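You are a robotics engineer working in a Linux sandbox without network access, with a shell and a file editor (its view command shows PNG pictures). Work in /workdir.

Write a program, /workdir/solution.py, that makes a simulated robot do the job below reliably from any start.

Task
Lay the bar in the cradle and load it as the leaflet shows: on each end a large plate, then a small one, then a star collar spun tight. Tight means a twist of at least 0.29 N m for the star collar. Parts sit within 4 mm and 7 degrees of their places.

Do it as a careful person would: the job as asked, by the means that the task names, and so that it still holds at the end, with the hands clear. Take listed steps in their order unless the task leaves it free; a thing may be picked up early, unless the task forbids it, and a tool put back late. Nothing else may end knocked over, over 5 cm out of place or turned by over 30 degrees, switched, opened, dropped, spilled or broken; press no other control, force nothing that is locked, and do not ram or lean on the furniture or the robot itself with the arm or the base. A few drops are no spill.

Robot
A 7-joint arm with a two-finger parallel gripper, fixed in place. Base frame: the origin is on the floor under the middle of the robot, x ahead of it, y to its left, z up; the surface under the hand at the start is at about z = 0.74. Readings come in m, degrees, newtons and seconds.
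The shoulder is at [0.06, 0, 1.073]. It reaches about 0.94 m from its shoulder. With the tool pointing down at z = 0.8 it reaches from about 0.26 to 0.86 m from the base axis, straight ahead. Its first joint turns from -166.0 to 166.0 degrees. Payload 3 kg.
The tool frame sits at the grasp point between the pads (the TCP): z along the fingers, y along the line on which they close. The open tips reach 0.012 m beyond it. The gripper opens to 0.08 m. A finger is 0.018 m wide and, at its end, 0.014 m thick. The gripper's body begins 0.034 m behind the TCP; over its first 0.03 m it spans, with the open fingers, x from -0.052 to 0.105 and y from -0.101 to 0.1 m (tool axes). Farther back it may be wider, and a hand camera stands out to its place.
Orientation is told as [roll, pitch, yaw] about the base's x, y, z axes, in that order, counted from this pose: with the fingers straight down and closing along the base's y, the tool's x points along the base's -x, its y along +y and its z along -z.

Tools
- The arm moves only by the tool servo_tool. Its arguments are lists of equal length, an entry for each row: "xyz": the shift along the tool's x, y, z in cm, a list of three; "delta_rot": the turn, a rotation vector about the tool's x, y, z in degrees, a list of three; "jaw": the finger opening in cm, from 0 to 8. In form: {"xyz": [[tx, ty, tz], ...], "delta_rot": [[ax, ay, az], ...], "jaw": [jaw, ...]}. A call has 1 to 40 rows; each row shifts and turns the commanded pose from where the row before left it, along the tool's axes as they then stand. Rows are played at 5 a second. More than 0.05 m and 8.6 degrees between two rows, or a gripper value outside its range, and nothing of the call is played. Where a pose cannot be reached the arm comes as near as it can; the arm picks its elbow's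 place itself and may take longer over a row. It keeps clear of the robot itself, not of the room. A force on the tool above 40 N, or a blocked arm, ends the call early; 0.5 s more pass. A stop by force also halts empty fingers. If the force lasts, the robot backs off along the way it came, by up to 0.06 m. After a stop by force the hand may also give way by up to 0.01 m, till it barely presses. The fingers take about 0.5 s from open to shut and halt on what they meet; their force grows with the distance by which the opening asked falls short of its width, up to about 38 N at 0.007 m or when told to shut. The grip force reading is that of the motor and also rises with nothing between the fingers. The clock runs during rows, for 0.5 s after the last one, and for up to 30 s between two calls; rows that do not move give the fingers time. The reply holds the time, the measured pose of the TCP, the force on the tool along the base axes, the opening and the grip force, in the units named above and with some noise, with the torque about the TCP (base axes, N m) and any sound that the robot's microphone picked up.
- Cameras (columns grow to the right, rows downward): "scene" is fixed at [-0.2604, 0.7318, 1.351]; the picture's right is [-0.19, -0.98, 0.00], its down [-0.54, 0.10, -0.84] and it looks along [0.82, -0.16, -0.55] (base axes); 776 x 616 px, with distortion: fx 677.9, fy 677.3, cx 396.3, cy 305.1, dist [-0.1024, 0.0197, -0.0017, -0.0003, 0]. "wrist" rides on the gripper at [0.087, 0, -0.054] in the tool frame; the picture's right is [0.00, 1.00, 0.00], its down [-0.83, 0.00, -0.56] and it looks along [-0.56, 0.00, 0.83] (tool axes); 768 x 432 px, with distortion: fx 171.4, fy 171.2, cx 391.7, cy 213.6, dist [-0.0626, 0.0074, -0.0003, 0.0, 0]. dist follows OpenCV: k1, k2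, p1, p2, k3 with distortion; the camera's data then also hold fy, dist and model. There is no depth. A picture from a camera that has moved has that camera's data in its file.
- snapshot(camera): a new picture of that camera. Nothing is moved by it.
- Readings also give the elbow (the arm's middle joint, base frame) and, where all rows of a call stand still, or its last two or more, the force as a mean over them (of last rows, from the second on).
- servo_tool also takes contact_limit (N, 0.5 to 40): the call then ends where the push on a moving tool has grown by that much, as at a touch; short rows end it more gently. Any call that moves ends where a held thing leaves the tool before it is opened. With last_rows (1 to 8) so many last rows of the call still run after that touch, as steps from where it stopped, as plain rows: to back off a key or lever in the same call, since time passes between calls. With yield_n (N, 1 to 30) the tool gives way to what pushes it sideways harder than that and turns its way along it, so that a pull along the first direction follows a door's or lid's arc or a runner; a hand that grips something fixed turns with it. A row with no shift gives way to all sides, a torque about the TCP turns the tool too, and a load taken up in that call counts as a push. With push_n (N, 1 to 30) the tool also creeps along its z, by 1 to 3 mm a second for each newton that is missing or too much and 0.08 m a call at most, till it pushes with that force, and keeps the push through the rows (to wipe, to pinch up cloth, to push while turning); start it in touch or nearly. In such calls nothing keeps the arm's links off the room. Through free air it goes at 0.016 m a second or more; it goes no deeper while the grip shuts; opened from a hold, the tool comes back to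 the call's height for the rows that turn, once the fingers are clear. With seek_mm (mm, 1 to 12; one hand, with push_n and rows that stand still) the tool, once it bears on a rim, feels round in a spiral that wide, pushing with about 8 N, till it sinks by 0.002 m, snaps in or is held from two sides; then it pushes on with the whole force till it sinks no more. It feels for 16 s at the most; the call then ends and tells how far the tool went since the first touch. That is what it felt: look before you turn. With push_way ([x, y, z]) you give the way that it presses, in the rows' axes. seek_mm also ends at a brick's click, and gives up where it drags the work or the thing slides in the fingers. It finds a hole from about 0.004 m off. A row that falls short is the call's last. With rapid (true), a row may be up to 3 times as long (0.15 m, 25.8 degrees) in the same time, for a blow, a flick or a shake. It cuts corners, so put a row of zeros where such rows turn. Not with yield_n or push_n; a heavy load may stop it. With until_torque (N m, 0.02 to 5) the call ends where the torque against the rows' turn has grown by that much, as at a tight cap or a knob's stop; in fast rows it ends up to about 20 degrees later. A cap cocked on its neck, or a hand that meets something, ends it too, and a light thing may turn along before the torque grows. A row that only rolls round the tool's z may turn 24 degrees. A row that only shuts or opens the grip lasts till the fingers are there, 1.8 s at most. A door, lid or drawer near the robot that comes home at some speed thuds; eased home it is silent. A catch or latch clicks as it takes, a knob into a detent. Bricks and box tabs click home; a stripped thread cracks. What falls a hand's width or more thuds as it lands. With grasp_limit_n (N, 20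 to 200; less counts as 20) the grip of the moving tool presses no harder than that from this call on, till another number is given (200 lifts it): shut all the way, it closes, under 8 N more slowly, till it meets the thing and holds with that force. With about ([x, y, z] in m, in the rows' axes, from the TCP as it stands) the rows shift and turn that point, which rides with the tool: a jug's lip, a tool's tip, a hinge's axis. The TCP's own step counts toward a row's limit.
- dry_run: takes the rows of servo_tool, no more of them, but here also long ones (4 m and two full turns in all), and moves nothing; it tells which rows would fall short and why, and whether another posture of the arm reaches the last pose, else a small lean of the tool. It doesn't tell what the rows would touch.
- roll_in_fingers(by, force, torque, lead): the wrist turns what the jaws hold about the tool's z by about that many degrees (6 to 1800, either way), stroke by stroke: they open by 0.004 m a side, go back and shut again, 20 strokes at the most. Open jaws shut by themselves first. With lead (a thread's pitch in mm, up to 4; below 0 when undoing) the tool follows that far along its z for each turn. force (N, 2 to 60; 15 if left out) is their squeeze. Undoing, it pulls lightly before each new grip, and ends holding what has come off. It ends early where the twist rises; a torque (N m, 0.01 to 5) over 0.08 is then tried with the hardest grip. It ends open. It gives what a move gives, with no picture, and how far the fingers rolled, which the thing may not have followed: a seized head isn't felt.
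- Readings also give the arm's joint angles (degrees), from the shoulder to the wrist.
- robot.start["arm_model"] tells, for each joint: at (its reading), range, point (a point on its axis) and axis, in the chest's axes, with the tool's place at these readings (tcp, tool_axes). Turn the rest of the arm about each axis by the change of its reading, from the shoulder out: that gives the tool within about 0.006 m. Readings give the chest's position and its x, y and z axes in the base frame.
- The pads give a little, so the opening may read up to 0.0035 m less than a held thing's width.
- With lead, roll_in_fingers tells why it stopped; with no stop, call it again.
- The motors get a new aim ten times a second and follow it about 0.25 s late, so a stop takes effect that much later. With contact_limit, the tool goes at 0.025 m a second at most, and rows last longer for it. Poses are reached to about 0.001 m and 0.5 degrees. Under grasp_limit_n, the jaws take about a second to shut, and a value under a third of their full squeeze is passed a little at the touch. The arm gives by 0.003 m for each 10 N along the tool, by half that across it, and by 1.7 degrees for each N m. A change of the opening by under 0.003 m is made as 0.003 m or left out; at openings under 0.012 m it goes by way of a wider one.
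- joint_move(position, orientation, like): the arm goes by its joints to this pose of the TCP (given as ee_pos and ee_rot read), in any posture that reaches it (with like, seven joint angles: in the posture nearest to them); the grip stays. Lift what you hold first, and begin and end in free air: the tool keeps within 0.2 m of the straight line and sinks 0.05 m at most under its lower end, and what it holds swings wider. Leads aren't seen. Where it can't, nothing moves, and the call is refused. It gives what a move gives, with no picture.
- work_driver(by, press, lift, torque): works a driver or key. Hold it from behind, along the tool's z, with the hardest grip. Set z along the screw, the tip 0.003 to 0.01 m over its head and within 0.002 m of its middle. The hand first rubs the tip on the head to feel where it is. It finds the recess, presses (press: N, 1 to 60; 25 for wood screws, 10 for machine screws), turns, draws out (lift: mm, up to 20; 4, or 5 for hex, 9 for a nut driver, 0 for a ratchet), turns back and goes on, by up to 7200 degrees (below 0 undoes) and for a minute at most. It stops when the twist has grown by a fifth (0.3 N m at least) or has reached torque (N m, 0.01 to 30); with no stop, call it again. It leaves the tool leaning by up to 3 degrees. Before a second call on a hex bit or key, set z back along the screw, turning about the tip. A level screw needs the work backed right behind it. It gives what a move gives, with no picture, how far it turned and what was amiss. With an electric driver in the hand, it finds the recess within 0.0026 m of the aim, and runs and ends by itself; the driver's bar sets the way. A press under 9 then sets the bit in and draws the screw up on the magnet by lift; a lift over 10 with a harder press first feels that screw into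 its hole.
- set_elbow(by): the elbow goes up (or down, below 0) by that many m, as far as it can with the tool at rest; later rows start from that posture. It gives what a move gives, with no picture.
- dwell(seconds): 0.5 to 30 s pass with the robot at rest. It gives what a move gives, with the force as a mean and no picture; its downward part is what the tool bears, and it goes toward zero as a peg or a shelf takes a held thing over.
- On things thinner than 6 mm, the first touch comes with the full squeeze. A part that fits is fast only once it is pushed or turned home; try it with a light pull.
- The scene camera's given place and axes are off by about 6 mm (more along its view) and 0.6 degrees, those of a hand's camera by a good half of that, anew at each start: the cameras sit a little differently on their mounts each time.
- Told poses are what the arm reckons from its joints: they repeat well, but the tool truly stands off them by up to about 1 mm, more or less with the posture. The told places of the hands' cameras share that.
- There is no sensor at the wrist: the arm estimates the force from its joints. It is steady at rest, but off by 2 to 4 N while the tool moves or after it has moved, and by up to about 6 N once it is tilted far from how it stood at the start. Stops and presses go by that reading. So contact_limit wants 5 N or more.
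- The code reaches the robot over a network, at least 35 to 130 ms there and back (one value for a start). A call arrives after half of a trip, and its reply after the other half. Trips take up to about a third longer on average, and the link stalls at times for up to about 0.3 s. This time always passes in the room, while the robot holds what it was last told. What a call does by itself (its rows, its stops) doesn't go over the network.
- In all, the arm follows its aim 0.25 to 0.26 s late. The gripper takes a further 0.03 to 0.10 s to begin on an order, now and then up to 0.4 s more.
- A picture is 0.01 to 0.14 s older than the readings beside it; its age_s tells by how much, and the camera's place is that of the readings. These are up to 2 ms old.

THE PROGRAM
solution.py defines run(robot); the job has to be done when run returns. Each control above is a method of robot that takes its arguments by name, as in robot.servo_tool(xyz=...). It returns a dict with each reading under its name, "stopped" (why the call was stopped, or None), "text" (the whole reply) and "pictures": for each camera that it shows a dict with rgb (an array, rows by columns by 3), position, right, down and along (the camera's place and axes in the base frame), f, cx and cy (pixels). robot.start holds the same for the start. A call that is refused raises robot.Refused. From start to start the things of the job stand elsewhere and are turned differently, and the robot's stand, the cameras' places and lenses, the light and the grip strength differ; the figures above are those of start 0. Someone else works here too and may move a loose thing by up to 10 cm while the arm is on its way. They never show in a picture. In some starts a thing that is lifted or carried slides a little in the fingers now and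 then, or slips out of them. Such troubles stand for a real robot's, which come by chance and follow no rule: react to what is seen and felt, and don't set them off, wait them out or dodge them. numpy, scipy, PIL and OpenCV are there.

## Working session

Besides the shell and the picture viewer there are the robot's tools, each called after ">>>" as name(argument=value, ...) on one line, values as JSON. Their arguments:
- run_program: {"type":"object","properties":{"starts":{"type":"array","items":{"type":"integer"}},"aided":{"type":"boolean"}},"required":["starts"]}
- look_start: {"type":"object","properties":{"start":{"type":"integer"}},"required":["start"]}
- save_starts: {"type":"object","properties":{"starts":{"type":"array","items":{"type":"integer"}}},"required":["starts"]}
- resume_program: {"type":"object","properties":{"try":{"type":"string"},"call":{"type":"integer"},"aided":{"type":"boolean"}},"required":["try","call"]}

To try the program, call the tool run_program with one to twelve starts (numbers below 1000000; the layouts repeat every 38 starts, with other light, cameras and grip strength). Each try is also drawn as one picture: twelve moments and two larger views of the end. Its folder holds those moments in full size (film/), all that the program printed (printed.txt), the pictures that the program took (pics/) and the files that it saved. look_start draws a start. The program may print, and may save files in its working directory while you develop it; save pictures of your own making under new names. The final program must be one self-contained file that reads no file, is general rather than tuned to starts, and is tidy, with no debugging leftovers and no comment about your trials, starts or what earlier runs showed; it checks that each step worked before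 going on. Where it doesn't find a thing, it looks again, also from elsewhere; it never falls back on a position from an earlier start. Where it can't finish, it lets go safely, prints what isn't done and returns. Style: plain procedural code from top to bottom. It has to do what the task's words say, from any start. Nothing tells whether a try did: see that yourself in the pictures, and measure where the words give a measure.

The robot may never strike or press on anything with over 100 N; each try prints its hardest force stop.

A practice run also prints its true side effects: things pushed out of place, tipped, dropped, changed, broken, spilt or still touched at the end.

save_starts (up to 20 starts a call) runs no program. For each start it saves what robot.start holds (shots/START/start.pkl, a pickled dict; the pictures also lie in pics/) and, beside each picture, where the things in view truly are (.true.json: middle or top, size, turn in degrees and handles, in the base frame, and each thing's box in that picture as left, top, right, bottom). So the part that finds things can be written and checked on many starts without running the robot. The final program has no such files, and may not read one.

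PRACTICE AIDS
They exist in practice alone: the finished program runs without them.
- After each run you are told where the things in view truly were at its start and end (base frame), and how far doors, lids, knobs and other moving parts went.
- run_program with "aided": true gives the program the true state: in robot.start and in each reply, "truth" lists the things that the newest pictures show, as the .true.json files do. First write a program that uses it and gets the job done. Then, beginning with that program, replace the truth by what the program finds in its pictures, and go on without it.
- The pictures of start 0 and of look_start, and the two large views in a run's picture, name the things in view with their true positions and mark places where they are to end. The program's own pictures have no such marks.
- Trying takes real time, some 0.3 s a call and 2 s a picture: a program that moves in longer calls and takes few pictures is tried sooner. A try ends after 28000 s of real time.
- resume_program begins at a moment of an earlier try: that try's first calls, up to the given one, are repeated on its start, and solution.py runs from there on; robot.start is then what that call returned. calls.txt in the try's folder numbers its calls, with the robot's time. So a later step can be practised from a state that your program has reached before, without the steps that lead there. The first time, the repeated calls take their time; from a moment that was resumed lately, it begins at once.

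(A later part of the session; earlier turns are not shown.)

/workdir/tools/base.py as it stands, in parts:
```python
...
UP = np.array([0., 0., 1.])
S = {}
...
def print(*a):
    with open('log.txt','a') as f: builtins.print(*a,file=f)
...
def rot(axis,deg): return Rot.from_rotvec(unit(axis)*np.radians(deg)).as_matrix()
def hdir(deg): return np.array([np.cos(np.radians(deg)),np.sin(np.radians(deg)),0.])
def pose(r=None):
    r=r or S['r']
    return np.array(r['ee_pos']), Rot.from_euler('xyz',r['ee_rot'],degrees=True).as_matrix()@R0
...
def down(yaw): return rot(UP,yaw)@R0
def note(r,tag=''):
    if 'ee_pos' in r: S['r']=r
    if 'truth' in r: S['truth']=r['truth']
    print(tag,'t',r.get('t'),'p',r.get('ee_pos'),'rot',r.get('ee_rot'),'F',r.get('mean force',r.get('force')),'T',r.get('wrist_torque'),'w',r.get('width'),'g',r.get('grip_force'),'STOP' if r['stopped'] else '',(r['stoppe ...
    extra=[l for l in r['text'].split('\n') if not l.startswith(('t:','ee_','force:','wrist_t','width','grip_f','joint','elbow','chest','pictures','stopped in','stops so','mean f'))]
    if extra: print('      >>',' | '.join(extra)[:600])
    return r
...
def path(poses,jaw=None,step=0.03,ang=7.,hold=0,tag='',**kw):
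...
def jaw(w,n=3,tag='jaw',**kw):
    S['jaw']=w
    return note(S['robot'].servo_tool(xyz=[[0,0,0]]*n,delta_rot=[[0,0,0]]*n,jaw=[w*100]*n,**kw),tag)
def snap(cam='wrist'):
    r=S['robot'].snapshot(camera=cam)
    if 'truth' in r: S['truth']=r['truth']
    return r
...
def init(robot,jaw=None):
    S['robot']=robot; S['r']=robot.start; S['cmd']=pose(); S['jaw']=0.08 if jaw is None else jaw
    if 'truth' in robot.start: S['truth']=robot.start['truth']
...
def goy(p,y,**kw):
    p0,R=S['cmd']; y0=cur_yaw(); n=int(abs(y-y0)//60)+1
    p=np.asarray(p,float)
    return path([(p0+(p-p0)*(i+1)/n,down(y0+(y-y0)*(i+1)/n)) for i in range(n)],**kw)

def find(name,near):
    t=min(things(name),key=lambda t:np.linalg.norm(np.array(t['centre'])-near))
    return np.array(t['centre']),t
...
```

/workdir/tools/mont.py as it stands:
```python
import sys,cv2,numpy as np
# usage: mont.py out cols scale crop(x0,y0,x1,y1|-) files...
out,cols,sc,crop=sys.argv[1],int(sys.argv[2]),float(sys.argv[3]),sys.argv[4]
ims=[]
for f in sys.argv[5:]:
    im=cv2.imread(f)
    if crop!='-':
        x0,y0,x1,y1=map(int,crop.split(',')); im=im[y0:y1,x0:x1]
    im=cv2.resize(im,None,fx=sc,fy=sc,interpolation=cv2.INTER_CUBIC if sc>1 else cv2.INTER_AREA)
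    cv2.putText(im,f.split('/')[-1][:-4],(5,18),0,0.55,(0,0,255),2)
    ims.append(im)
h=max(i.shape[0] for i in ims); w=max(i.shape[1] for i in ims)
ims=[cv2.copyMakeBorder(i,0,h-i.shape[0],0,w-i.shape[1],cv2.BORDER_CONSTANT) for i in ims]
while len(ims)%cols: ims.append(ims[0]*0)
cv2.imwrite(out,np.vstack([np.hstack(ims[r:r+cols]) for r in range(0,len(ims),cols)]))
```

View /workdir/runs/021_start37/film.png

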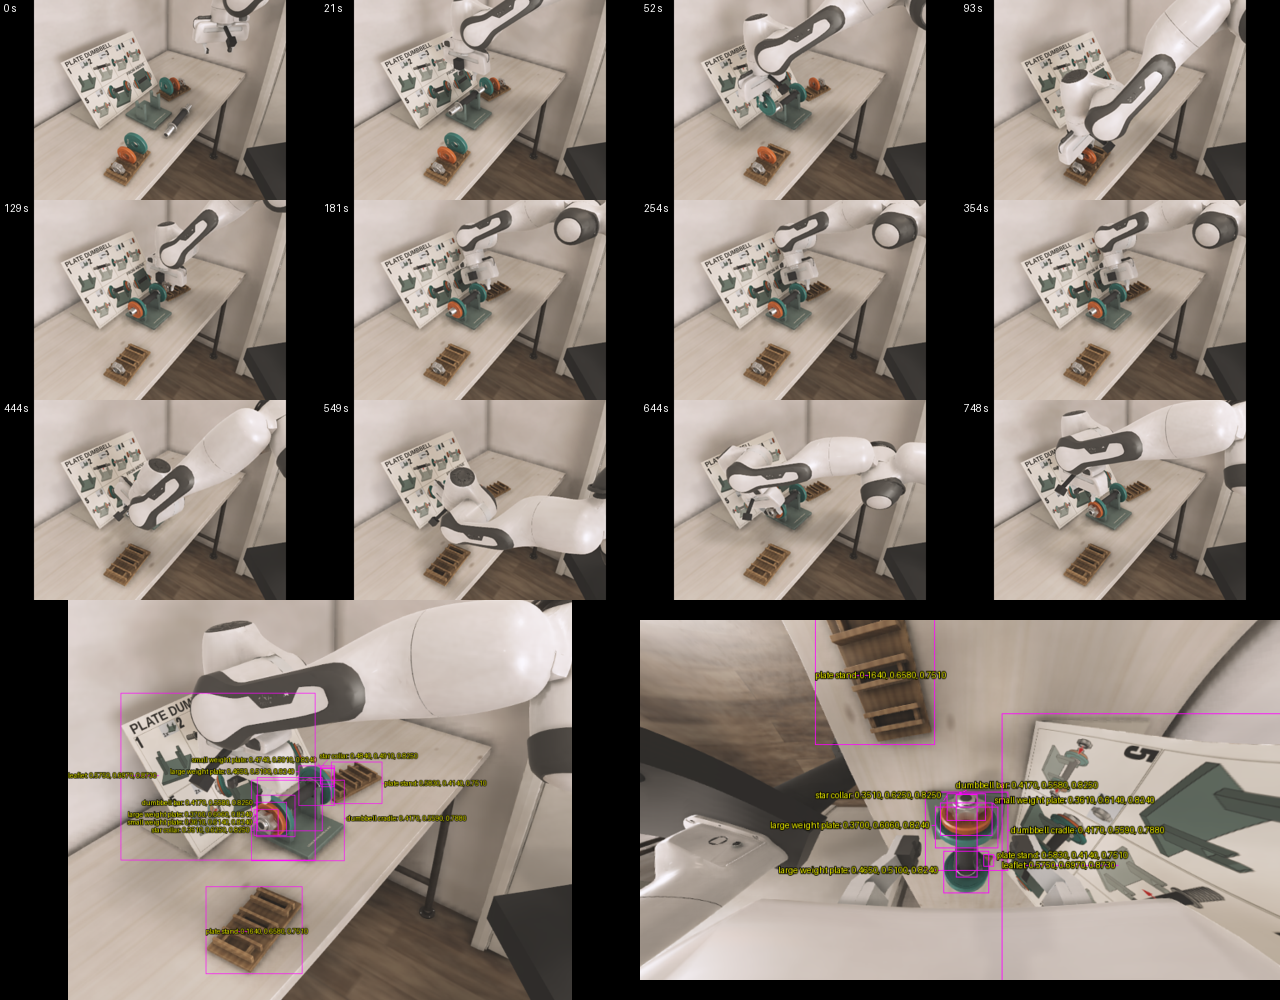

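```bash
cd /workdir && cat > exp.py <<'E'
def run(robot):
    init(robot,0.066)
    c=np.array([0.417,0.5585,0.825]); e=-45; u=hdir(e); v=np.cross(UP,u); Rv=down(135)
    p0=pose()[0]; goy(p0+[0,0,0.05],-45)
    note(robot.joint_move(position=list(c+u*0.12+[0,0,0.15]),orientation=[0,0,135],like=[50,40,0,70,0,60,-80]),'jm'); S['cmd']=(c+u*0.12+[0,0,0.15],down(135)); print(S['r']['joint angles'])
    def at(th,dz=0,ax=0.0975):
        Q=rot(-u,th); Rt=rot(v,15)@Rv
        return c+u*ax+Q@(UP*0.003)+UP*dz, Q@Rt
    path([at(0,0.03,0.11),at(0)],jaw=0.066)
    def rep(tag,r):
        p,R=pose(); d=p-c
        th=-Rot.from_matrix(R@at(0)[1].T).as_rotvec(degrees=True)@u
        F=np.array(r.get('mean force',r['force']))
        print('   ##',tag,'th %.1f'%th,'tq %.2f'%(np.array(r['wrist_torque'])@u),'Fz %.1f Fax %.1f Flat %.1f'%(F[2],F@u,F@np.cross(UP,u)),'ax %.1f lat %.1f z %.1f'%(d@u*1e3,d@np.cross(UP,u)*1e3,d[2]*1e3),'w',r['width'],'bar',find('bar',c)[1]['foot_top_z'],'col',find('collar',c+u*.1)[1]['foot_top_z'],'sm',find('small',c+u*.1)[1]['foot_top_z'],'lg',find('large',c+u*.1)[1]['foot_top_z'])
    for k in range(6):
        r=path([at(th) for th in (10,-10,-30)],jaw=0.066,ang=8,hold=1)
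        r=jaw(0,2); snap(); rep('shut',r)
        for th in (-20,-10,0,10,20,30):
            r=path([at(th)],ang=5,hold=1); snap(); rep('turn',r)
        r=jaw(0.066,2); rep('open',r)
E
cat tools/base.py exp.py > solution.py
```

```text
(no output)
```

>>> resume_program(try="021_start37", call=458, aided=true)

```text
start 37: the program ran to its end; ended at 842 s after 99 calls; force stops 0; side effects: none; picture: runs/022_start37/film.png
truly, at the start (base frame, m): dumbbell cradle middle [0.417, 0.559, 0.788], turned -45.0 degrees; dumbbell bar middle [0.347, 0.44, 0.762], turned -129.0 degrees; large weight plate middle [0.205, 0.625, 0.794], turned 53.0 degrees; small weight plate middle [0.165, 0.659, 0.784], turned -127.0 degrees; large weight plate middle [0.556, 0.458, 0.794], turned -147.0 degrees; small weight plate middle [0.582, 0.412, 0.784], turned 33.0 degrees; star collar middle [0.123, 0.689, 0.772], turned 136.0 degrees; star collar middle [0.611, 0.369, 0.772], turned -64.0 degrees; plate stand middle [0.583, 0.413, 0.751], turned -57.0 degrees
truly, at the end (base frame, m): dumbbell cradle middle [0.416, 0.558, 0.788], turned -44.0 degrees; dumbbell bar middle [0.415, 0.559, 0.825], turned -134.0 degrees; large weight plate middle [0.367, 0.606, 0.824], turned 46.0 degrees; small weight plate middle [0.358, 0.615, 0.824], turned 46.0 degrees; large weight plate middle [0.464, 0.512, 0.824], turned -135.0 degrees; small weight plate middle [0.472, 0.503, 0.824], turned -134.0 degrees; star collar middle [0.348, 0.625, 0.825], turned 46.0 degrees; star collar middle [0.483, 0.493, 0.825], turned 46.0 degrees; plate stand middle [0.583, 0.414, 0.751], turned -57.0 degrees; leaflet middle [0.575, 0.697, 0.873], turned -43.0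 degrees; plate stand middle [0.164, 0.658, 0.751], turned -37.0 degrees
```

```bash
cd /workdir && grep -E "##|>>|STOP" runs/022_start37/log.txt | cut -c1-220; head -4 runs/022_start37/log.txt
```

```text
   ## shut th -30.1 tq 0.04 Fz -1.1 Fax -0.6 Flat -0.1 ax 97.5 lat -1.1 z 2.5 w 0.0471 bar [0.8, 0.85] col [0.801, 0.849] sm [0.782, 0.866] lg [0.771, 0.877]
   ## turn th -20.3 tq 0.18 Fz 0.4 Fax 0.8 Flat 4.2 ax 97.8 lat -0.2 z 2.8 w 0.0471 bar [0.798, 0.851] col [0.797, 0.853] sm [0.78, 0.868] lg [0.769, 0.879]
   ## turn th -10.0 tq -0.04 Fz -0.8 Fax -0.8 Flat 1.3 ax 97.8 lat -0.2 z 2.9 w 0.0471 bar [0.796, 0.854] col [0.794, 0.856] sm [0.776, 0.872] lg [0.763, 0.885]
   ## turn th -0.2 tq 0.12 Fz -0.7 Fax 1.1 Flat 1.5 ax 97.9 lat 0.4 z 3.0 w 0.0471 bar [0.795, 0.855] col [0.792, 0.858] sm [0.774, 0.875] lg [0.76, 0.888]
   ## turn th 10.2 tq 0.16 Fz -0.2 Fax 0.1 Flat -0.1 ax 97.6 lat 0.8 z 2.9 w 0.0471 bar [0.794, 0.856] col [0.79, 0.86] sm [0.773, 0.876] lg [0.759, 0.889]
   ## turn th 19.8 tq 0.21 Fz -0.9 Fax 0.0 Flat 2.5 ax 97.7 lat 1.3 z 2.9 w 0.0471 bar [0.794, 0.856] col [0.79, 0.86] sm [0.773, 0.875] lg [0.76, 0.889]
   ## turn th 29.9 tq -0.02 Fz 0.5 Fax 1.7 Flat -0.0 ax 97.9 lat 1.6 z 2.3 w 0.0471 bar [0.795, 0.854] col [0.791, 0.859] sm [0.775, 0.873] lg [0.762, 0.886]
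   ## open th 29.9 tq -0.01 Fz 0.4 Fax 1.2 Flat -0.2 ax 97.9 lat 1.6 z 2.3 w 0.066 bar [0.795, 0.854] col [0.791, 0.859] sm [0.775, 0.873] lg [0.762, 0.886]
   ## shut th -29.9 tq 0.17 Fz -2.6 Fax -0.7 Flat 0.6 ax 97.9 lat -1.3 z 2.5 w 0.0473 bar [0.795, 0.854] col [0.791, 0.859] sm [0.775, 0.873] lg [0.762, 0.886]
   ## turn th -20.3 tq 0.31 Fz -0.6 Fax 0.6 Flat -0.1 ax 97.7 lat -0.6 z 2.8 w 0.0473 bar [0.797, 0.853] col [0.793, 0.857] sm [0.779, 0.87] lg [0.767, 0.882]
   ## turn th -10.2 tq 0.12 Fz -0.7 Fax -0.4 Flat -0.1 ax 97.5 lat -0.4 z 2.8 w 0.0473 bar [0.8, 0.85] col [0.796, 0.854] sm [0.784, 0.866] lg [0.773, 0.876]
   ## turn th -0.1 tq 0.08 Fz -0.5 Fax -0.6 Flat 0.3 ax 97.5 lat 0.4 z 2.9 w 0.0471 bar [0.802, 0.848] col [0.799, 0.85] sm [0.787, 0.863] lg [0.777, 0.873]
   ## turn th 9.9 tq 0.35 Fz 0.4 Fax -0.8 Flat -0.3 ax 97.7 lat 0.9 z 2.8 w 0.0471 bar [0.799, 0.851] col [0.796, 0.854] sm [0.782, 0.868] lg [0.77, 0.88]
   ## turn th 19.8 tq -0.08 Fz -0.3 Fax 0.4 Flat 3.0 ax 97.7 lat 1.3 z 2.8 w 0.0471 bar [0.796, 0.854] col [0.793, 0.857] sm [0.778, 0.873] lg [0.765, 0.885]
   ## turn th 29.8 tq 0.16 Fz -0.6 Fax 1.8 Flat 0.8 ax 97.9 lat 1.8 z 2.5 w 0.0471 bar [0.795, 0.855] col [0.791, 0.859] sm [0.775, 0.876] lg [0.762, 0.889]
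   ## open th 29.8 tq 0.11 Fz -0.1 Fax 0.2 Flat -0.6 ax 97.4 lat 1.6 z 2.3 w 0.066 bar [0.795, 0.855] col [0.791, 0.859] sm [0.775, 0.875] lg [0.762, 0.888]
   ## shut th -30.1 tq 0.25 Fz -2.0 Fax 0.6 Flat 0.6 ax 97.9 lat -0.9 z 2.3 w 0.0471 bar [0.795, 0.855] col [0.791, 0.859] sm [0.775, 0.876] lg [0.762, 0.889]
   ## turn th -20.2 tq 0.06 Fz -1.7 Fax 0.7 Flat 3.3 ax 97.9 lat -0.8 z 2.5 w 0.0471 bar [0.794, 0.856] col [0.79, 0.86] sm [0.774, 0.877] lg [0.76, 0.89]
   ## turn th -10.2 tq 0.06 Fz -0.7 Fax -0.3 Flat 3.0 ax 97.8 lat -0.2 z 2.4 w 0.0471 bar [0.794, 0.856] col [0.79, 0.86] sm [0.774, 0.877] lg [0.761, 0.89]
   ## turn th -0.2 tq -0.00 Fz 0.2 Fax 0.8 Flat 0.1 ax 97.7 lat 0.4 z 2.4 w 0.0471 bar [0.795, 0.855] col [0.791, 0.858] sm [0.776, 0.875] lg [0.763, 0.888]
   ## turn th 9.9 tq 0.08 Fz 0.6 Fax -0.3 Flat 0.4 ax 97.5 lat 0.8 z 2.4 w 0.0471 bar [0.797, 0.853] col [0.794, 0.856] sm [0.78, 0.872] lg [0.768, 0.884]
   ## turn th 20.2 tq 0.05 Fz 0.4 Fax 3.4 Flat -2.1 ax 97.8 lat 0.9 z 2.2 w 0.0471 bar [0.8, 0.85] col [0.797, 0.853] sm [0.785, 0.867] lg [0.774, 0.878]
   ## turn th 29.7 tq 0.08 Fz 0.3 Fax 1.2 Flat -0.4 ax 97.6 lat 2.0 z 2.3 w 0.0471 bar [0.802, 0.848] col [0.801, 0.849] sm [0.788, 0.863] lg [0.779, 0.873]
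   ## open th 29.7 tq -0.11 Fz -0.6 Fax 0.7 Flat 0.2 ax 97.6 lat 2.0 z 2.5 w 0.066 bar [0.802, 0.848] col [0.801, 0.849] sm [0.788, 0.863] lg [0.779, 0.873]
   ## shut th -30.0 tq 0.23 Fz -0.8 Fax 0.7 Flat 0.4 ax 98.0 lat -1.1 z 2.8 w 0.0473 bar [0.802, 0.848] col [0.801, 0.849] sm [0.788, 0.864] lg [0.778, 0.873]
   ## turn th -20.2 tq 0.17 Fz -0.7 Fax 0.3 Flat 1.4 ax 97.7 lat -0.2 z 2.9 w 0.0473 bar [0.799, 0.851] col [0.797, 0.853] sm [0.783, 0.869] lg [0.771, 0.88]
   ## turn th -10.1 tq 0.06 Fz -0.9 Fax 1.3 Flat 3.5 ax 97.7 lat 0.1 z 3.2 w 0.0473 bar [0.796, 0.853] col [0.794, 0.856] sm [0.778, 0.873] lg [0.766, 0.886]
   ## turn th -0.2 tq 0.32 Fz 0.2 Fax 0.9 Flat 1.1 ax 97.8 lat 0.8 z 3.3 w 0.0473 bar [0.795, 0.855] col [0.792, 0.858] sm [0.776, 0.876] lg [0.763, 0.889]
   ## turn th 10.0 tq 0.18 Fz 0.2 Fax 2.3 Flat 1.9 ax 97.8 lat 1.1 z 3.3 w 0.0473 bar [0.794, 0.856] col [0.79, 0.86] sm [0.774, 0.877] lg [0.761, 0.891]
   ## turn th 19.7 tq 0.04 Fz 0.3 Fax 0.7 Flat 3.1 ax 97.9 lat 1.1 z 3.2 w 0.0473 bar [0.794, 0.856] col [0.79, 0.86] sm [0.774, 0.877] lg [0.761, 0.89]
   ## turn th 29.9 tq 0.11 Fz -0.2 Fax 2.1 Flat 1.4 ax 97.8 lat 1.9 z 2.8 w 0.0473 bar [0.795, 0.855] col [0.791, 0.859] sm [0.776, 0.875] lg [0.763, 0.888]
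   ## open th 29.9 tq 0.16 Fz -0.6 Fax -0.1 Flat -1.1 ax 97.4 lat 1.5 z 2.9 w 0.0663 bar [0.795, 0.855] col [0.791, 0.859] sm [0.776, 0.875] lg [0.763, 0.888]
   ## shut th -29.9 tq 0.17 Fz -0.7 Fax -0.0 Flat -1.0 ax 97.2 lat -1.1 z 2.8 w 0.0473 bar [0.795, 0.855] col [0.791, 0.859] sm [0.776, 0.875] lg [0.763, 0.888]
   ## turn th -20.2 tq 0.13 Fz 0.2 Fax -1.1 Flat -1.3 ax 97.3 lat -0.8 z 3.1 w 0.0473 bar [0.797, 0.853] col [0.793, 0.857] sm [0.779, 0.872] lg [0.767, 0.884]
   ## turn th -10.1 tq 0.04 Fz -0.5 Fax -0.8 Flat 4.2 ax 97.4 lat 0.1 z 3.1 w 0.0473 bar [0.8, 0.85] col [0.796, 0.854] sm [0.784, 0.867] lg [0.773, 0.877]
   ## turn th -0.1 tq 0.18 Fz -0.2 Fax 1.1 Flat 1.7 ax 97.5 lat 0.2 z 3.3 w 0.0473 bar [0.802, 0.848] col [0.8, 0.85] sm [0.788, 0.863] lg [0.778, 0.872]
   ## turn th 10.0 tq 0.03 Fz 1.0 Fax -1.6 Flat 1.4 ax 97.4 lat 1.3 z 2.9 w 0.0473 bar [0.799, 0.851] col [0.796, 0.854] sm [0.782, 0.868] lg [0.771, 0.879]
   ## turn th 20.0 tq -0.13 Fz -0.8 Fax 0.8 Flat 1.2 ax 97.5 lat 1.5 z 2.8 w 0.0473 bar [0.796, 0.853] col [0.793, 0.857] sm [0.777, 0.872] lg [0.765, 0.884]
   ## turn th 29.9 tq 0.08 Fz 2.4 Fax 0.3 Flat -1.6 ax 97.8 lat 2.1 z 2.5 w 0.0473 bar [0.795, 0.855] col [0.791, 0.859] sm [0.774, 0.875] lg [0.761, 0.888]
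   ## open th 30.0 tq -0.00 Fz -0.1 Fax 0.2 Flat -0.3 ax 97.8 lat 2.1 z 2.5 w 0.0663 bar [0.795, 0.855] col [0.791, 0.858] sm [0.775, 0.874] lg [0.762, 0.887]
   ## shut th -30.3 tq 0.19 Fz 0.7 Fax -1.6 Flat -0.4 ax 97.6 lat -1.3 z 3.6 w 0.0473 bar [0.795, 0.855] col [0.791, 0.859] sm [0.774, 0.875] lg [0.761, 0.888]
   ## turn th -20.2 tq 0.25 Fz 2.1 Fax -1.1 Flat 1.8 ax 97.6 lat -0.3 z 4.1 w 0.0473 bar [0.794, 0.856] col [0.79, 0.86] sm [0.773, 0.876] lg [0.76, 0.889]
   ## turn th -10.2 tq 0.35 Fz 1.0 Fax 0.0 Flat 2.1 ax 97.7 lat 0.2 z 4.3 w 0.0473 bar [0.794, 0.856] col [0.79, 0.86] sm [0.773, 0.876] lg [0.76, 0.889]
   ## turn th -0.1 tq 0.05 Fz 0.3 Fax -0.5 Flat 2.8 ax 97.7 lat 0.4 z 4.4 w 0.0473 bar [0.795, 0.855] col [0.791, 0.858] sm [0.774, 0.874] lg [0.762, 0.887]
   ## turn th 9.8 tq 0.17 Fz 1.4 Fax -0.9 Flat 2.8 ax 97.7 lat 1.1 z 4.2 w 0.0473 bar [0.797, 0.853] col [0.794, 0.856] sm [0.778, 0.871] lg [0.765, 0.883]
   ## turn th 20.0 tq 0.04 Fz 3.1 Fax 1.2 Flat 1.3 ax 97.8 lat 1.3 z 3.9 w 0.0473 bar [0.8, 0.85] col [0.797, 0.853] sm [0.782, 0.866] lg [0.771, 0.877]
   ## turn th 29.8 tq 0.09 Fz 1.4 Fax 0.9 Flat 2.6 ax 97.8 lat 2.1 z 3.9 w 0.0473 bar [0.803, 0.847] col [0.801, 0.849] sm [0.787, 0.861] lg [0.778, 0.871]
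   ## open th 30.1 tq -0.22 Fz -0.5 Fax 0.6 Flat 0.7 ax 97.4 lat 1.3 z 2.3 w 0.0663 bar [0.803, 0.847] col [0.801, 0.849] sm [0.787, 0.861] lg [0.778, 0.871]
 t 747.0 p [0.3216, 0.6512, 0.9758] rot [-0.3, 0.2, -45.0] F [-1.0, -0.2, -0.3] T [-0.05, -0.07, -0.05] w 0.0655 g 0.0  
jm t 751.8 p [0.5017, 0.4736, 0.975] rot [0.0, 0.2, 135.0] F [-0.5, 0.3, 0.2] T [0.0, -0.1, -0.01] w 0.0655 g 0.1  
[38.3, 22.8, 9.7, 102.2, -4.8, 55.4, -85.0]
 t 753.6 p [0.4865, 0.4893, 0.8274] rot [-0.1, -15.1, 135.2] F [-0.5, -1.3, -0.6] T [0.08, -0.16, 0.05] w 0.0655 g 0.1  
```

```bash
cd /workdir && cat > exp.py <<'E'
def run(robot):
    init(robot,0.066)
    c=np.array([0.417,0.5585,0.825]); e=-45; u=hdir(e); v=np.cross(UP,u); Rv=down(135)
    p0=pose()[0]; goy(p0+[0,0,0.05],-45)
    note(robot.joint_move(position=list(c+u*0.12+[0,0,0.15]),orientation=[0,0,135],like=[50,40,0,70,0,60,-80]),'jm'); S['cmd']=(c+u*0.12+[0,0,0.15],down(135)); print(S['r']['joint angles'])
    def at(th,dz=0,ax=0.0975):
        Q=rot(-u,th); Rt=rot(v,15)@Rv
        return c+u*ax+Q@(UP*0.003)+UP*dz, Q@Rt
    def rep(tag,r):
        p,R=pose(); d=p-c
        F=np.array(r.get('mean force',r['force']))
        print('   ##',tag,'tq %.2f'%(np.array(r['wrist_torque'])@u),'Fz %.1f Fax %.1f Flat %.1f'%(F[2],F@u,F@np.cross(UP,u)),'ax %.1f lat %.1f z %.1f'%(d@u*1e3,d@np.cross(UP,u)*1e3,d[2]*1e3),'w',r['width'],'bar',find('bar',c)[1]['foot_top_z'],'col',find('collar',c+u*.1)[1]['foot_top_z'],'sm',find('small',c+u*.1)[1]['foot_top_z'],'lg',find('large',c+u*.1)[1]['foot_top_z'])
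    Rd=rot(UP,-9)@rot(v,20)@Rv
    P=c+u*0.0935-v*0.0055
    path([(P+u*0.01+UP*0.06,Rd),(P+u*0.01+UP*0.03,Rd)],jaw=0.078); snap()
    r=path([(P+UP*0.02,Rd),(P+UP*0.007,Rd)],step=0.005,hold=2); snap(); rep('at',r)
    r=jaw(0,4); snap(); rep('shut',r)
    for k in range(1,12):
        r=path([(P+UP*(0.007-0.002*k),Rd)],hold=2); snap(); rep('push%d'%(2*k),r)
        if r['force'][2]>27: break
    r=path([(pose()[0],Rd)],hold=2); snap(); rep('relax',r)
    r=jaw(0.078,3); snap(); rep('open',r)
    path([(P+u*0.01+UP*0.06,Rd)]); snap(); rep('up',r)
E
cat tools/base.py exp.py > solution.py
```

```text
(no output)
```

>>> resume_program(try="021_start37", call=458, aided=true)

```text
start 37: the program ran to its end; ended at 781 s after 36 calls; force stops 0; side effects: none; picture: runs/023_start37/film.png
truly, at the start (base frame, m): dumbbell cradle middle [0.417, 0.559, 0.788], turned -45.0 degrees; dumbbell bar middle [0.347, 0.44, 0.762], turned -129.0 degrees; large weight plate middle [0.205, 0.625, 0.794], turned 53.0 degrees; small weight plate middle [0.165, 0.659, 0.784], turned -127.0 degrees; large weight plate middle [0.556, 0.458, 0.794], turned -147.0 degrees; small weight plate middle [0.582, 0.412, 0.784], turned 33.0 degrees; star collar middle [0.123, 0.689, 0.772], turned 136.0 degrees; star collar middle [0.611, 0.369, 0.772], turned -64.0 degrees; plate stand middle [0.583, 0.413, 0.751], turned -57.0 degrees
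truly, at the end (base frame, m): dumbbell cradle middle [0.416, 0.558, 0.788], turned -44.0 degrees; dumbbell bar middle [0.415, 0.559, 0.825], turned -134.0 degrees; large weight plate middle [0.367, 0.606, 0.824], turned 46.0 degrees; small weight plate middle [0.358, 0.615, 0.824], turned -134.0 degrees; large weight plate middle [0.463, 0.512, 0.824], turned -134.0 degrees; small weight plate middle [0.473, 0.504, 0.825], turned -134.0 degrees; star collar middle [0.347, 0.625, 0.825], turned -134.0 degrees; star collar middle [0.482, 0.493, 0.825], turned -134.0 degrees; plate stand middle [0.583, 0.414, 0.751], turned -57.0 degrees; leaflet middle [0.575, 0.697, 0.873], turned -43.0 degrees; plate stand middle [0.164, 0.658, 0.751], turned -37.0 degrees
```

```bash
cd /workdir && grep -E "##|>>|STOP" runs/023_start37/log.txt | cut -c1-220; ls runs/023_start37/pics/*.png | tr '\n' ' '
```

```text
   ## at tq -0.00 Fz -1.0 Fax -0.7 Flat 0.2 ax 93.9 lat -5.7 z 6.7 w 0.0775 bar [0.8, 0.85] col [0.8, 0.85] sm [0.782, 0.866] lg [0.771, 0.877]
   ## shut tq -0.03 Fz -2.0 Fax 0.2 Flat 0.4 ax 94.2 lat -5.7 z 6.9 w 0.0627 bar [0.8, 0.85] col [0.8, 0.85] sm [0.783, 0.866] lg [0.771, 0.877]
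   ## push2 tq -0.01 Fz 1.8 Fax 0.2 Flat -1.0 ax 94.3 lat -5.7 z 6.8 w 0.0624 bar [0.8, 0.85] col [0.8, 0.85] sm [0.783, 0.866] lg [0.771, 0.877]
   ## push4 tq -0.17 Fz 5.4 Fax 1.1 Flat -1.8 ax 94.4 lat -5.6 z 6.3 w 0.0624 bar [0.8, 0.85] col [0.8, 0.849] sm [0.783, 0.866] lg [0.771, 0.877]
   ## push6 tq -0.21 Fz 7.1 Fax 1.3 Flat -2.0 ax 94.3 lat -5.7 z 5.4 w 0.0621 bar [0.8, 0.85] col [0.801, 0.849] sm [0.783, 0.866] lg [0.771, 0.877]
   ## push8 tq -0.10 Fz 9.0 Fax 2.7 Flat -4.4 ax 94.5 lat -5.7 z 4.4 w 0.0621 bar [0.8, 0.85] col [0.8, 0.85] sm [0.783, 0.866] lg [0.771, 0.876]
   ## push10 tq -0.08 Fz 11.8 Fax 3.1 Flat -4.4 ax 94.4 lat -5.4 z 3.7 w 0.0621 bar [0.8, 0.85] col [0.799, 0.85] sm [0.783, 0.866] lg [0.771, 0.877]
   ## push12 tq -0.08 Fz 13.9 Fax 2.7 Flat -5.1 ax 94.5 lat -5.5 z 1.8 w 0.0619 bar [0.8, 0.85] col [0.799, 0.851] sm [0.783, 0.866] lg [0.771, 0.876]
   ## push14 tq -0.09 Fz 15.8 Fax 3.0 Flat -6.7 ax 94.7 lat -5.3 z 1.2 w 0.0619 bar [0.8, 0.85] col [0.798, 0.851] sm [0.783, 0.866] lg [0.771, 0.877]
   ## push16 tq 0.08 Fz 17.9 Fax 2.8 Flat -8.5 ax 94.8 lat -5.2 z 0.0 w 0.0619 bar [0.8, 0.85] col [0.798, 0.852] sm [0.783, 0.866] lg [0.771, 0.877]
   ## push18 tq 0.09 Fz 19.9 Fax 1.7 Flat -7.9 ax 94.8 lat -5.2 z -0.5 w 0.0619 bar [0.8, 0.85] col [0.797, 0.852] sm [0.783, 0.866] lg [0.771, 0.876]
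   ## push20 tq -0.13 Fz 14.5 Fax 2.1 Flat -4.7 ax 95.5 lat -5.4 z -6.3 w 0.0616 bar [0.8, 0.85] col [0.796, 0.853] sm [0.783, 0.866] lg [0.771, 0.876]
   ## push22 tq -0.07 Fz 14.0 Fax 3.5 Flat -5.8 ax 95.5 lat -5.4 z -7.5 w 0.0614 bar [0.8, 0.85] col [0.796, 0.853] sm [0.783, 0.866] lg [0.771, 0.876]
   ## relax tq -0.01 Fz -0.4 Fax 1.3 Flat 1.1 ax 95.5 lat -5.4 z -7.5 w 0.0614 bar [0.8, 0.85] col [0.796, 0.853] sm [0.783, 0.866] lg [0.771, 0.877]
   ## open tq 0.04 Fz -0.9 Fax 0.8 Flat 0.7 ax 95.4 lat -5.4 z -7.5 w 0.0785 bar [0.8, 0.85] col [0.796, 0.853] sm [0.783, 0.866] lg [0.771, 0.876]
   ## up tq 0.04 Fz -0.9 Fax 0.8 Flat 0.7 ax 103.3 lat -6.2 z 59.8 w 0.0785 bar [0.8, 0.85] col [0.796, 0.853] sm [0.783, 0.866] lg [0.771, 0.876]
runs/023_start37/pics/516_wrist.png runs/023_start37/pics/518_wrist.png runs/023_start37/pics/520_wrist.png runs/023_start37/pics/522_wrist.png runs/023_start37/pics/524_wrist.png runs/023_start37/pics/526_wrist.png runs/023_start37/pics/528_wrist.png runs/023_start37/pics/530_wrist.png runs/023_start37/pics/532_wrist.png runs/023_start37/pics/534_wrist.png runs/023_start37/pics/536_wrist.png runs/023_start37/pics/538_wrist.png runs/023_start37/pics/540_wrist.png runs/023_start37/pics/542_wrist.png runs/023_start37/pics/544_wrist.png runs/023_start37/pics/546_wrist.png runs/023_start37/pics/548_wrist.png 
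```

```bash
cd /workdir && P=runs/023_start37/pics; python3 tools/mont.py out/m.png 2 2.5 260,100,520,330 $P/516_wrist.png $P/518_wrist.png $P/520_wrist.png $P/536_wrist.png $P/542_wrist.png $P/548_wrist.png
```

```text
(no output)
```

View /workdir/out/m.png

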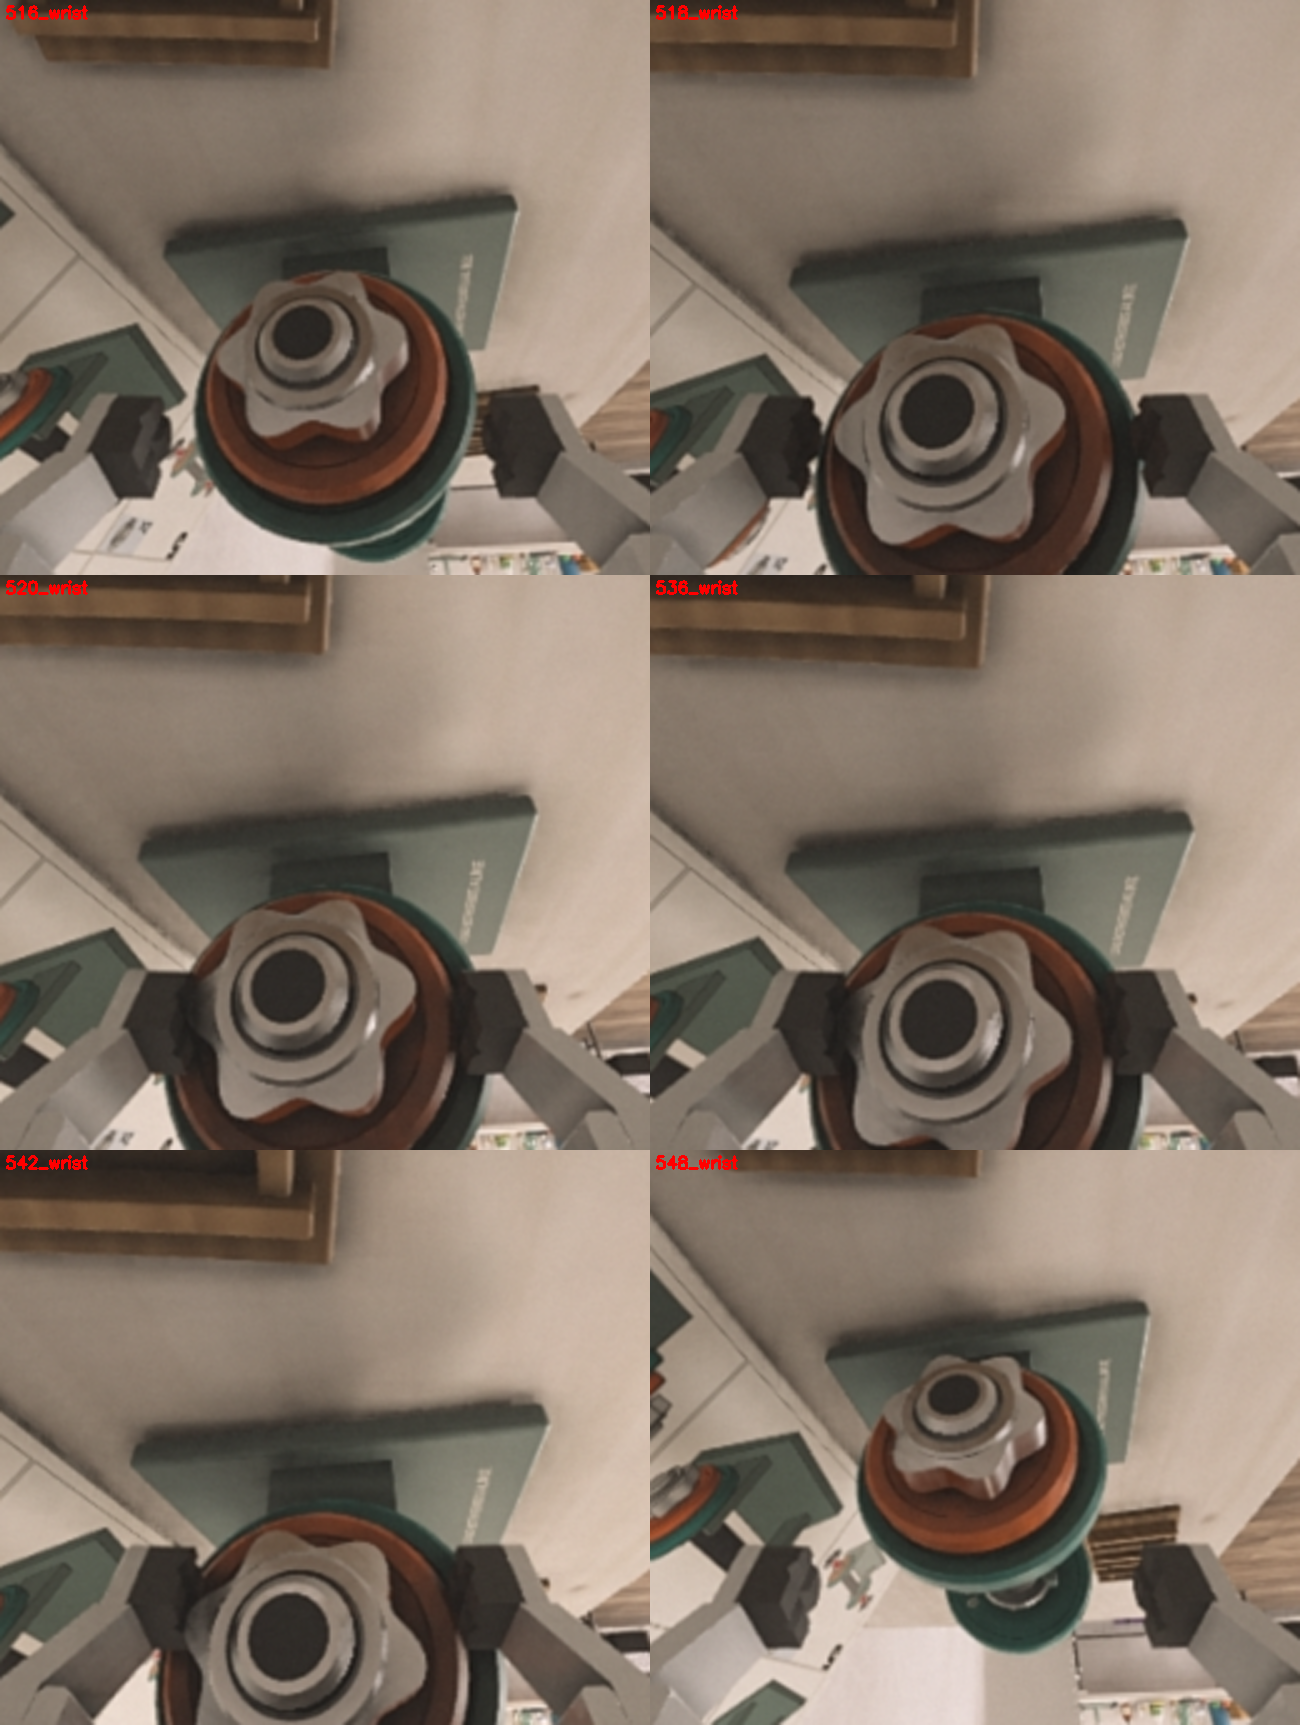

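```bash
cd /workdir && cat > exp.py <<'E'
def run(robot):
    init(robot,0.066)
    c=np.array([0.417,0.5585,0.825]); e=-45; u=hdir(e); v=np.cross(UP,u); Rv=down(135)
    p0=pose()[0]; goy(p0+[0,0,0.05],-45)
    note(robot.joint_move(position=list(c+u*0.12+[0,0,0.15]),orientation=[0,0,135],like=[50,40,0,70,0,60,-80]),'jm'); S['cmd']=(c+u*0.12+[0,0,0.15],down(135)); print(S['r']['joint angles'])
    def rep(tag,r):
        p,R=pose(); d=p-c
        F=np.array(r.get('mean force',r['force']))
        print('   ##',tag,'tq %.2f'%(np.array(r['wrist_torque'])@u),'Fz %.1f Fax %.1f Flat %.1f'%(F[2],F@u,F@np.cross(UP,u)),'ax %.1f lat %.1f z %.1f'%(d@u*1e3,d@np.cross(UP,u)*1e3,d[2]*1e3),'w',r['width'],r['grip_force'],'bar',find('bar',c)[1]['foot_top_z'],'col',find('collar',c+u*.1)[1]['foot_top_z'],'sm',find('small',c+u*.1)[1]['foot_top_z'],'lg',find('large',c+u*.1)[1]['foot_top_z'])
    def test(tag,P,Rd,z0,n=9):
        path([(P+u*0.01+UP*0.06,Rd),(P+u*0.01+UP*0.03,Rd)],jaw=0.08)
        r=path([(P+UP*0.02,Rd),(P+UP*z0,Rd)],step=0.005,hold=2)
        r=jaw(0,4); snap(); rep(tag+' shut',r)
        for k in range(1,n):
            r=path([(P+UP*(z0-0.002*k)+v*0.0005*k,Rd)],hold=2); snap(); rep('push%d'%(2*k),r)
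            if r['force'][2]>27: break
        r=path([(pose()[0],Rd)],hold=2)
        r=jaw(0.08,3)
        path([(P+u*0.01+UP*0.06,Rd)])
    test('collar',c+u*0.0985,rot(v,20)@Rv,0.007)
    test('small',c+u*0.087,rot(v,30)@Rv,0.009)
    test('diff',c+u*0.0935-v*0.0055,rot(UP,-9)@rot(v,20)@Rv,0.003)
    test('diff',c+u*0.0935-v*0.0055,rot(UP,-9)@rot(v,20)@Rv,0.003)
E
cat tools/base.py exp.py > solution.py
```

```text
(no output)
```

>>> resume_program(try="021_start37", call=458, aided=true)

```text
start 37: the program ran to its end; ended at 845 s after 94 calls; force stops 0; side effects: none; picture: runs/024_start37/film.png
truly, at the start (base frame, m): dumbbell cradle middle [0.417, 0.559, 0.788], turned -45.0 degrees; dumbbell bar middle [0.347, 0.44, 0.762], turned -129.0 degrees; large weight plate middle [0.205, 0.625, 0.794], turned 53.0 degrees; small weight plate middle [0.165, 0.659, 0.784], turned -127.0 degrees; large weight plate middle [0.556, 0.458, 0.794], turned -147.0 degrees; small weight plate middle [0.582, 0.412, 0.784], turned 33.0 degrees; star collar middle [0.123, 0.689, 0.772], turned 136.0 degrees; star collar middle [0.611, 0.369, 0.772], turned -64.0 degrees; plate stand middle [0.583, 0.413, 0.751], turned -57.0 degrees
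truly, at the end (base frame, m): dumbbell cradle middle [0.416, 0.558, 0.788], turned -44.0 degrees; dumbbell bar middle [0.416, 0.559, 0.825], turned -134.0 degrees; large weight plate middle [0.367, 0.606, 0.824], turned 46.0 degrees; small weight plate middle [0.358, 0.615, 0.824], turned -134.0 degrees; large weight plate middle [0.464, 0.513, 0.824], turned 46.0 degrees; small weight plate middle [0.474, 0.505, 0.825], turned 46.0 degrees; star collar middle [0.347, 0.625, 0.825], turned -134.0 degrees; star collar middle [0.484, 0.494, 0.825], turned -134.0 degrees; plate stand middle [0.583, 0.414, 0.751], turned -57.0 degrees; leaflet middle [0.575, 0.697, 0.873], turned -43.0 degrees; plate stand middle [0.164, 0.658, 0.751], turned -37.0 degrees
```

```bash
cd /workdir && grep -E "##|>>|STOP" runs/024_start37/log.txt | cut -c1-220
```

```text
   ## collar shut tq 0.13 Fz -0.6 Fax -0.6 Flat -0.4 ax 98.1 lat 0.4 z 6.6 w 0.0507 28.4 bar [0.8, 0.85] col [0.8, 0.85] sm [0.782, 0.866] lg [0.771, 0.877]
   ## push2 tq 0.09 Fz 3.6 Fax -0.7 Flat -2.1 ax 98.1 lat 0.4 z 6.6 w 0.0507 28.9 bar [0.8, 0.85] col [0.8, 0.85] sm [0.782, 0.866] lg [0.771, 0.877]
   ## push4 tq 0.06 Fz 8.2 Fax -2.0 Flat -5.4 ax 98.1 lat 0.6 z 6.6 w 0.0507 28.3 bar [0.8, 0.85] col [0.8, 0.85] sm [0.782, 0.866] lg [0.771, 0.877]
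   ## push6 tq 0.12 Fz 12.2 Fax -1.4 Flat -8.3 ax 98.2 lat 1.1 z 6.5 w 0.0507 29.1 bar [0.8, 0.85] col [0.8, 0.85] sm [0.782, 0.866] lg [0.771, 0.877]
   ## push8 tq 0.13 Fz 15.7 Fax -2.5 Flat -9.1 ax 98.2 lat 1.3 z 6.4 w 0.0507 28.6 bar [0.799, 0.85] col [0.8, 0.85] sm [0.782, 0.866] lg [0.771, 0.877]
   ## push10 tq 0.20 Fz 18.7 Fax -2.7 Flat -10.7 ax 98.2 lat 1.8 z 6.0 w 0.0507 28.7 bar [0.799, 0.85] col [0.8, 0.85] sm [0.782, 0.866] lg [0.771, 0.877]
   ## push12 tq 0.06 Fz 18.1 Fax -1.0 Flat -12.5 ax 98.6 lat 2.3 z 3.7 w 0.0507 28.5 bar [0.8, 0.85] col [0.8, 0.849] sm [0.782, 0.866] lg [0.771, 0.877]
   ## push14 tq -0.08 Fz 17.1 Fax -1.0 Flat -10.5 ax 98.9 lat 2.5 z -0.3 w 0.0507 29.2 bar [0.8, 0.85] col [0.797, 0.853] sm [0.782, 0.866] lg [0.771, 0.877]
   ## push16 tq 0.08 Fz 9.3 Fax -0.3 Flat -10.0 ax 99.1 lat 1.9 z -6.4 w 0.0468 28.4 bar [0.8, 0.85] col [0.793, 0.857] sm [0.782, 0.866] lg [0.771, 0.877]
   ## small shut tq -0.01 Fz 7.8 Fax 2.1 Flat -9.7 ax 87.1 lat -2.0 z 12.0 w 0.0788 29.2 bar [0.8, 0.85] col [0.793, 0.857] sm [0.782, 0.868] lg [0.777, 0.872]
   ## push2 tq -0.06 Fz 9.3 Fax 1.5 Flat -2.8 ax 88.3 lat 0.5 z 11.5 w 0.0712 29.3 bar [0.8, 0.85] col [0.793, 0.857] sm [0.781, 0.867] lg [0.778, 0.87]
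   ## push4 tq -0.10 Fz 14.2 Fax 0.9 Flat -7.5 ax 88.2 lat 0.8 z 11.5 w 0.0712 29.2 bar [0.799, 0.85] col [0.793, 0.857] sm [0.781, 0.867] lg [0.778, 0.87]
   ## push6 tq -0.13 Fz 18.3 Fax 0.7 Flat -9.3 ax 88.1 lat 1.1 z 11.5 w 0.0712 29.6 bar [0.799, 0.85] col [0.793, 0.856] sm [0.781, 0.867] lg [0.778, 0.871]
   ## push8 tq 0.05 Fz 19.6 Fax 0.8 Flat -9.4 ax 88.0 lat 1.8 z 7.9 w 0.0715 29.2 bar [0.799, 0.851] col [0.793, 0.856] sm [0.781, 0.867] lg [0.777, 0.871]
   ## push10 tq 0.00 Fz 12.9 Fax 1.8 Flat -8.0 ax 88.0 lat 1.7 z 4.0 w 0.0715 29.0 bar [0.799, 0.851] col [0.793, 0.856] sm [0.781, 0.866] lg [0.777, 0.871]
   ## push12 tq 0.04 Fz 15.2 Fax 1.9 Flat -8.9 ax 87.9 lat 1.8 z 3.9 w 0.0715 29.1 bar [0.799, 0.85] col [0.793, 0.856] sm [0.781, 0.866] lg [0.777, 0.871]
   ## push14 tq 0.06 Fz 20.0 Fax 2.9 Flat -13.4 ax 87.9 lat 1.9 z 3.7 w 0.0715 28.8 bar [0.799, 0.85] col [0.793, 0.856] sm [0.781, 0.866] lg [0.777, 0.871]
   ## push16 tq 0.04 Fz 14.1 Fax 1.9 Flat -11.9 ax 87.7 lat 2.0 z -1.4 w 0.0715 29.1 bar [0.799, 0.85] col [0.793, 0.857] sm [0.782, 0.866] lg [0.778, 0.87]
   ## diff shut tq 0.10 Fz 2.5 Fax -0.3 Flat -2.0 ax 94.3 lat -5.6 z 3.9 w 0.0611 29.2 bar [0.8, 0.85] col [0.792, 0.857] sm [0.783, 0.867] lg [0.778, 0.87]
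   ## push2 tq 0.04 Fz 6.2 Fax 0.5 Flat -5.7 ax 94.2 lat -5.5 z 3.8 w 0.0611 29.2 bar [0.8, 0.85] col [0.792, 0.858] sm [0.783, 0.867] lg [0.778, 0.87]
   ## push4 tq 0.04 Fz 10.3 Fax 0.5 Flat -7.3 ax 94.2 lat -5.5 z 3.6 w 0.0611 28.7 bar [0.8, 0.85] col [0.792, 0.858] sm [0.783, 0.866] lg [0.778, 0.87]
   ## push6 tq -0.01 Fz 14.8 Fax 0.2 Flat -8.5 ax 94.2 lat -5.4 z 3.4 w 0.0611 29.3 bar [0.8, 0.85] col [0.792, 0.857] sm [0.783, 0.866] lg [0.778, 0.87]
   ## push8 tq 0.13 Fz 16.6 Fax 1.8 Flat -10.9 ax 94.2 lat -4.4 z 2.8 w 0.0614 29.0 bar [0.8, 0.85] col [0.792, 0.857] sm [0.784, 0.866] lg [0.778, 0.87]
   ## push10 tq 0.01 Fz 16.3 Fax 2.8 Flat -11.3 ax 94.2 lat -4.1 z -1.5 w 0.0629 28.9 bar [0.8, 0.85] col [0.796, 0.854] sm [0.788, 0.861] lg [0.778, 0.87]
   ## push12 tq -0.10 Fz 0.2 Fax -0.1 Flat -4.9 ax 94.0 lat -3.8 z -9.9 w 0.0619 29.1 bar [0.8, 0.85] col [0.799, 0.85] sm [0.782, 0.868] lg [0.777, 0.872]
   ## push14 tq -0.09 Fz 3.2 Fax -0.2 Flat -6.5 ax 94.0 lat -3.7 z -9.9 w 0.0619 28.8 bar [0.8, 0.85] col [0.799, 0.85] sm [0.782, 0.868] lg [0.777, 0.872]
   ## push16 tq -0.08 Fz 7.2 Fax -0.3 Flat -8.3 ax 94.1 lat -3.5 z -9.9 w 0.0619 28.8 bar [0.8, 0.85] col [0.799, 0.85] sm [0.782, 0.868] lg [0.777, 0.872]
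   ## diff shut tq -0.02 Fz -1.5 Fax 0.0 Flat -0.5 ax 94.3 lat -5.4 z 3.1 w 0.0624 29.4 bar [0.8, 0.85] col [0.799, 0.851] sm [0.782, 0.868] lg [0.777, 0.871]
   ## push2 tq -0.04 Fz 3.4 Fax 0.9 Flat -4.5 ax 94.3 lat -5.3 z 3.1 w 0.0624 28.7 bar [0.8, 0.85] col [0.799, 0.851] sm [0.782, 0.868] lg [0.777, 0.871]
   ## push4 tq -0.04 Fz 7.3 Fax 0.8 Flat -6.2 ax 94.3 lat -5.3 z 3.1 w 0.0624 29.0 bar [0.8, 0.85] col [0.799, 0.851] sm [0.782, 0.868] lg [0.777, 0.871]
   ## push6 tq -0.02 Fz 11.2 Fax 0.6 Flat -8.1 ax 94.2 lat -5.2 z 2.8 w 0.0624 29.3 bar [0.8, 0.85] col [0.799, 0.85] sm [0.782, 0.868] lg [0.777, 0.871]
   ## push8 tq -0.05 Fz 15.1 Fax 1.2 Flat -12.0 ax 94.2 lat -4.8 z 1.9 w 0.0624 29.3 bar [0.8, 0.85] col [0.799, 0.851] sm [0.782, 0.868] lg [0.777, 0.872]
   ## push10 tq -0.07 Fz 18.3 Fax 1.2 Flat -14.2 ax 94.3 lat -4.6 z 1.4 w 0.0621 29.0 bar [0.8, 0.85] col [0.799, 0.851] sm [0.781, 0.869] lg [0.776, 0.872]
   ## push12 tq -0.10 Fz 20.6 Fax 1.5 Flat -15.1 ax 94.5 lat -4.5 z 0.7 w 0.0624 29.3 bar [0.8, 0.849] col [0.798, 0.851] sm [0.781, 0.869] lg [0.776, 0.873]
   ## push14 tq -0.08 Fz 24.3 Fax 1.5 Flat -16.4 ax 94.3 lat -4.4 z 0.0 w 0.0624 28.9 bar [0.8, 0.849] col [0.798, 0.852] sm [0.781, 0.869] lg [0.775, 0.873]
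   ## push16 tq 0.01 Fz 14.3 Fax 2.6 Flat -12.7 ax 95.0 lat -3.5 z -7.0 w 0.0621 29.1 bar [0.801, 0.849] col [0.797, 0.853] sm [0.78, 0.87] lg [0.774, 0.874]
```

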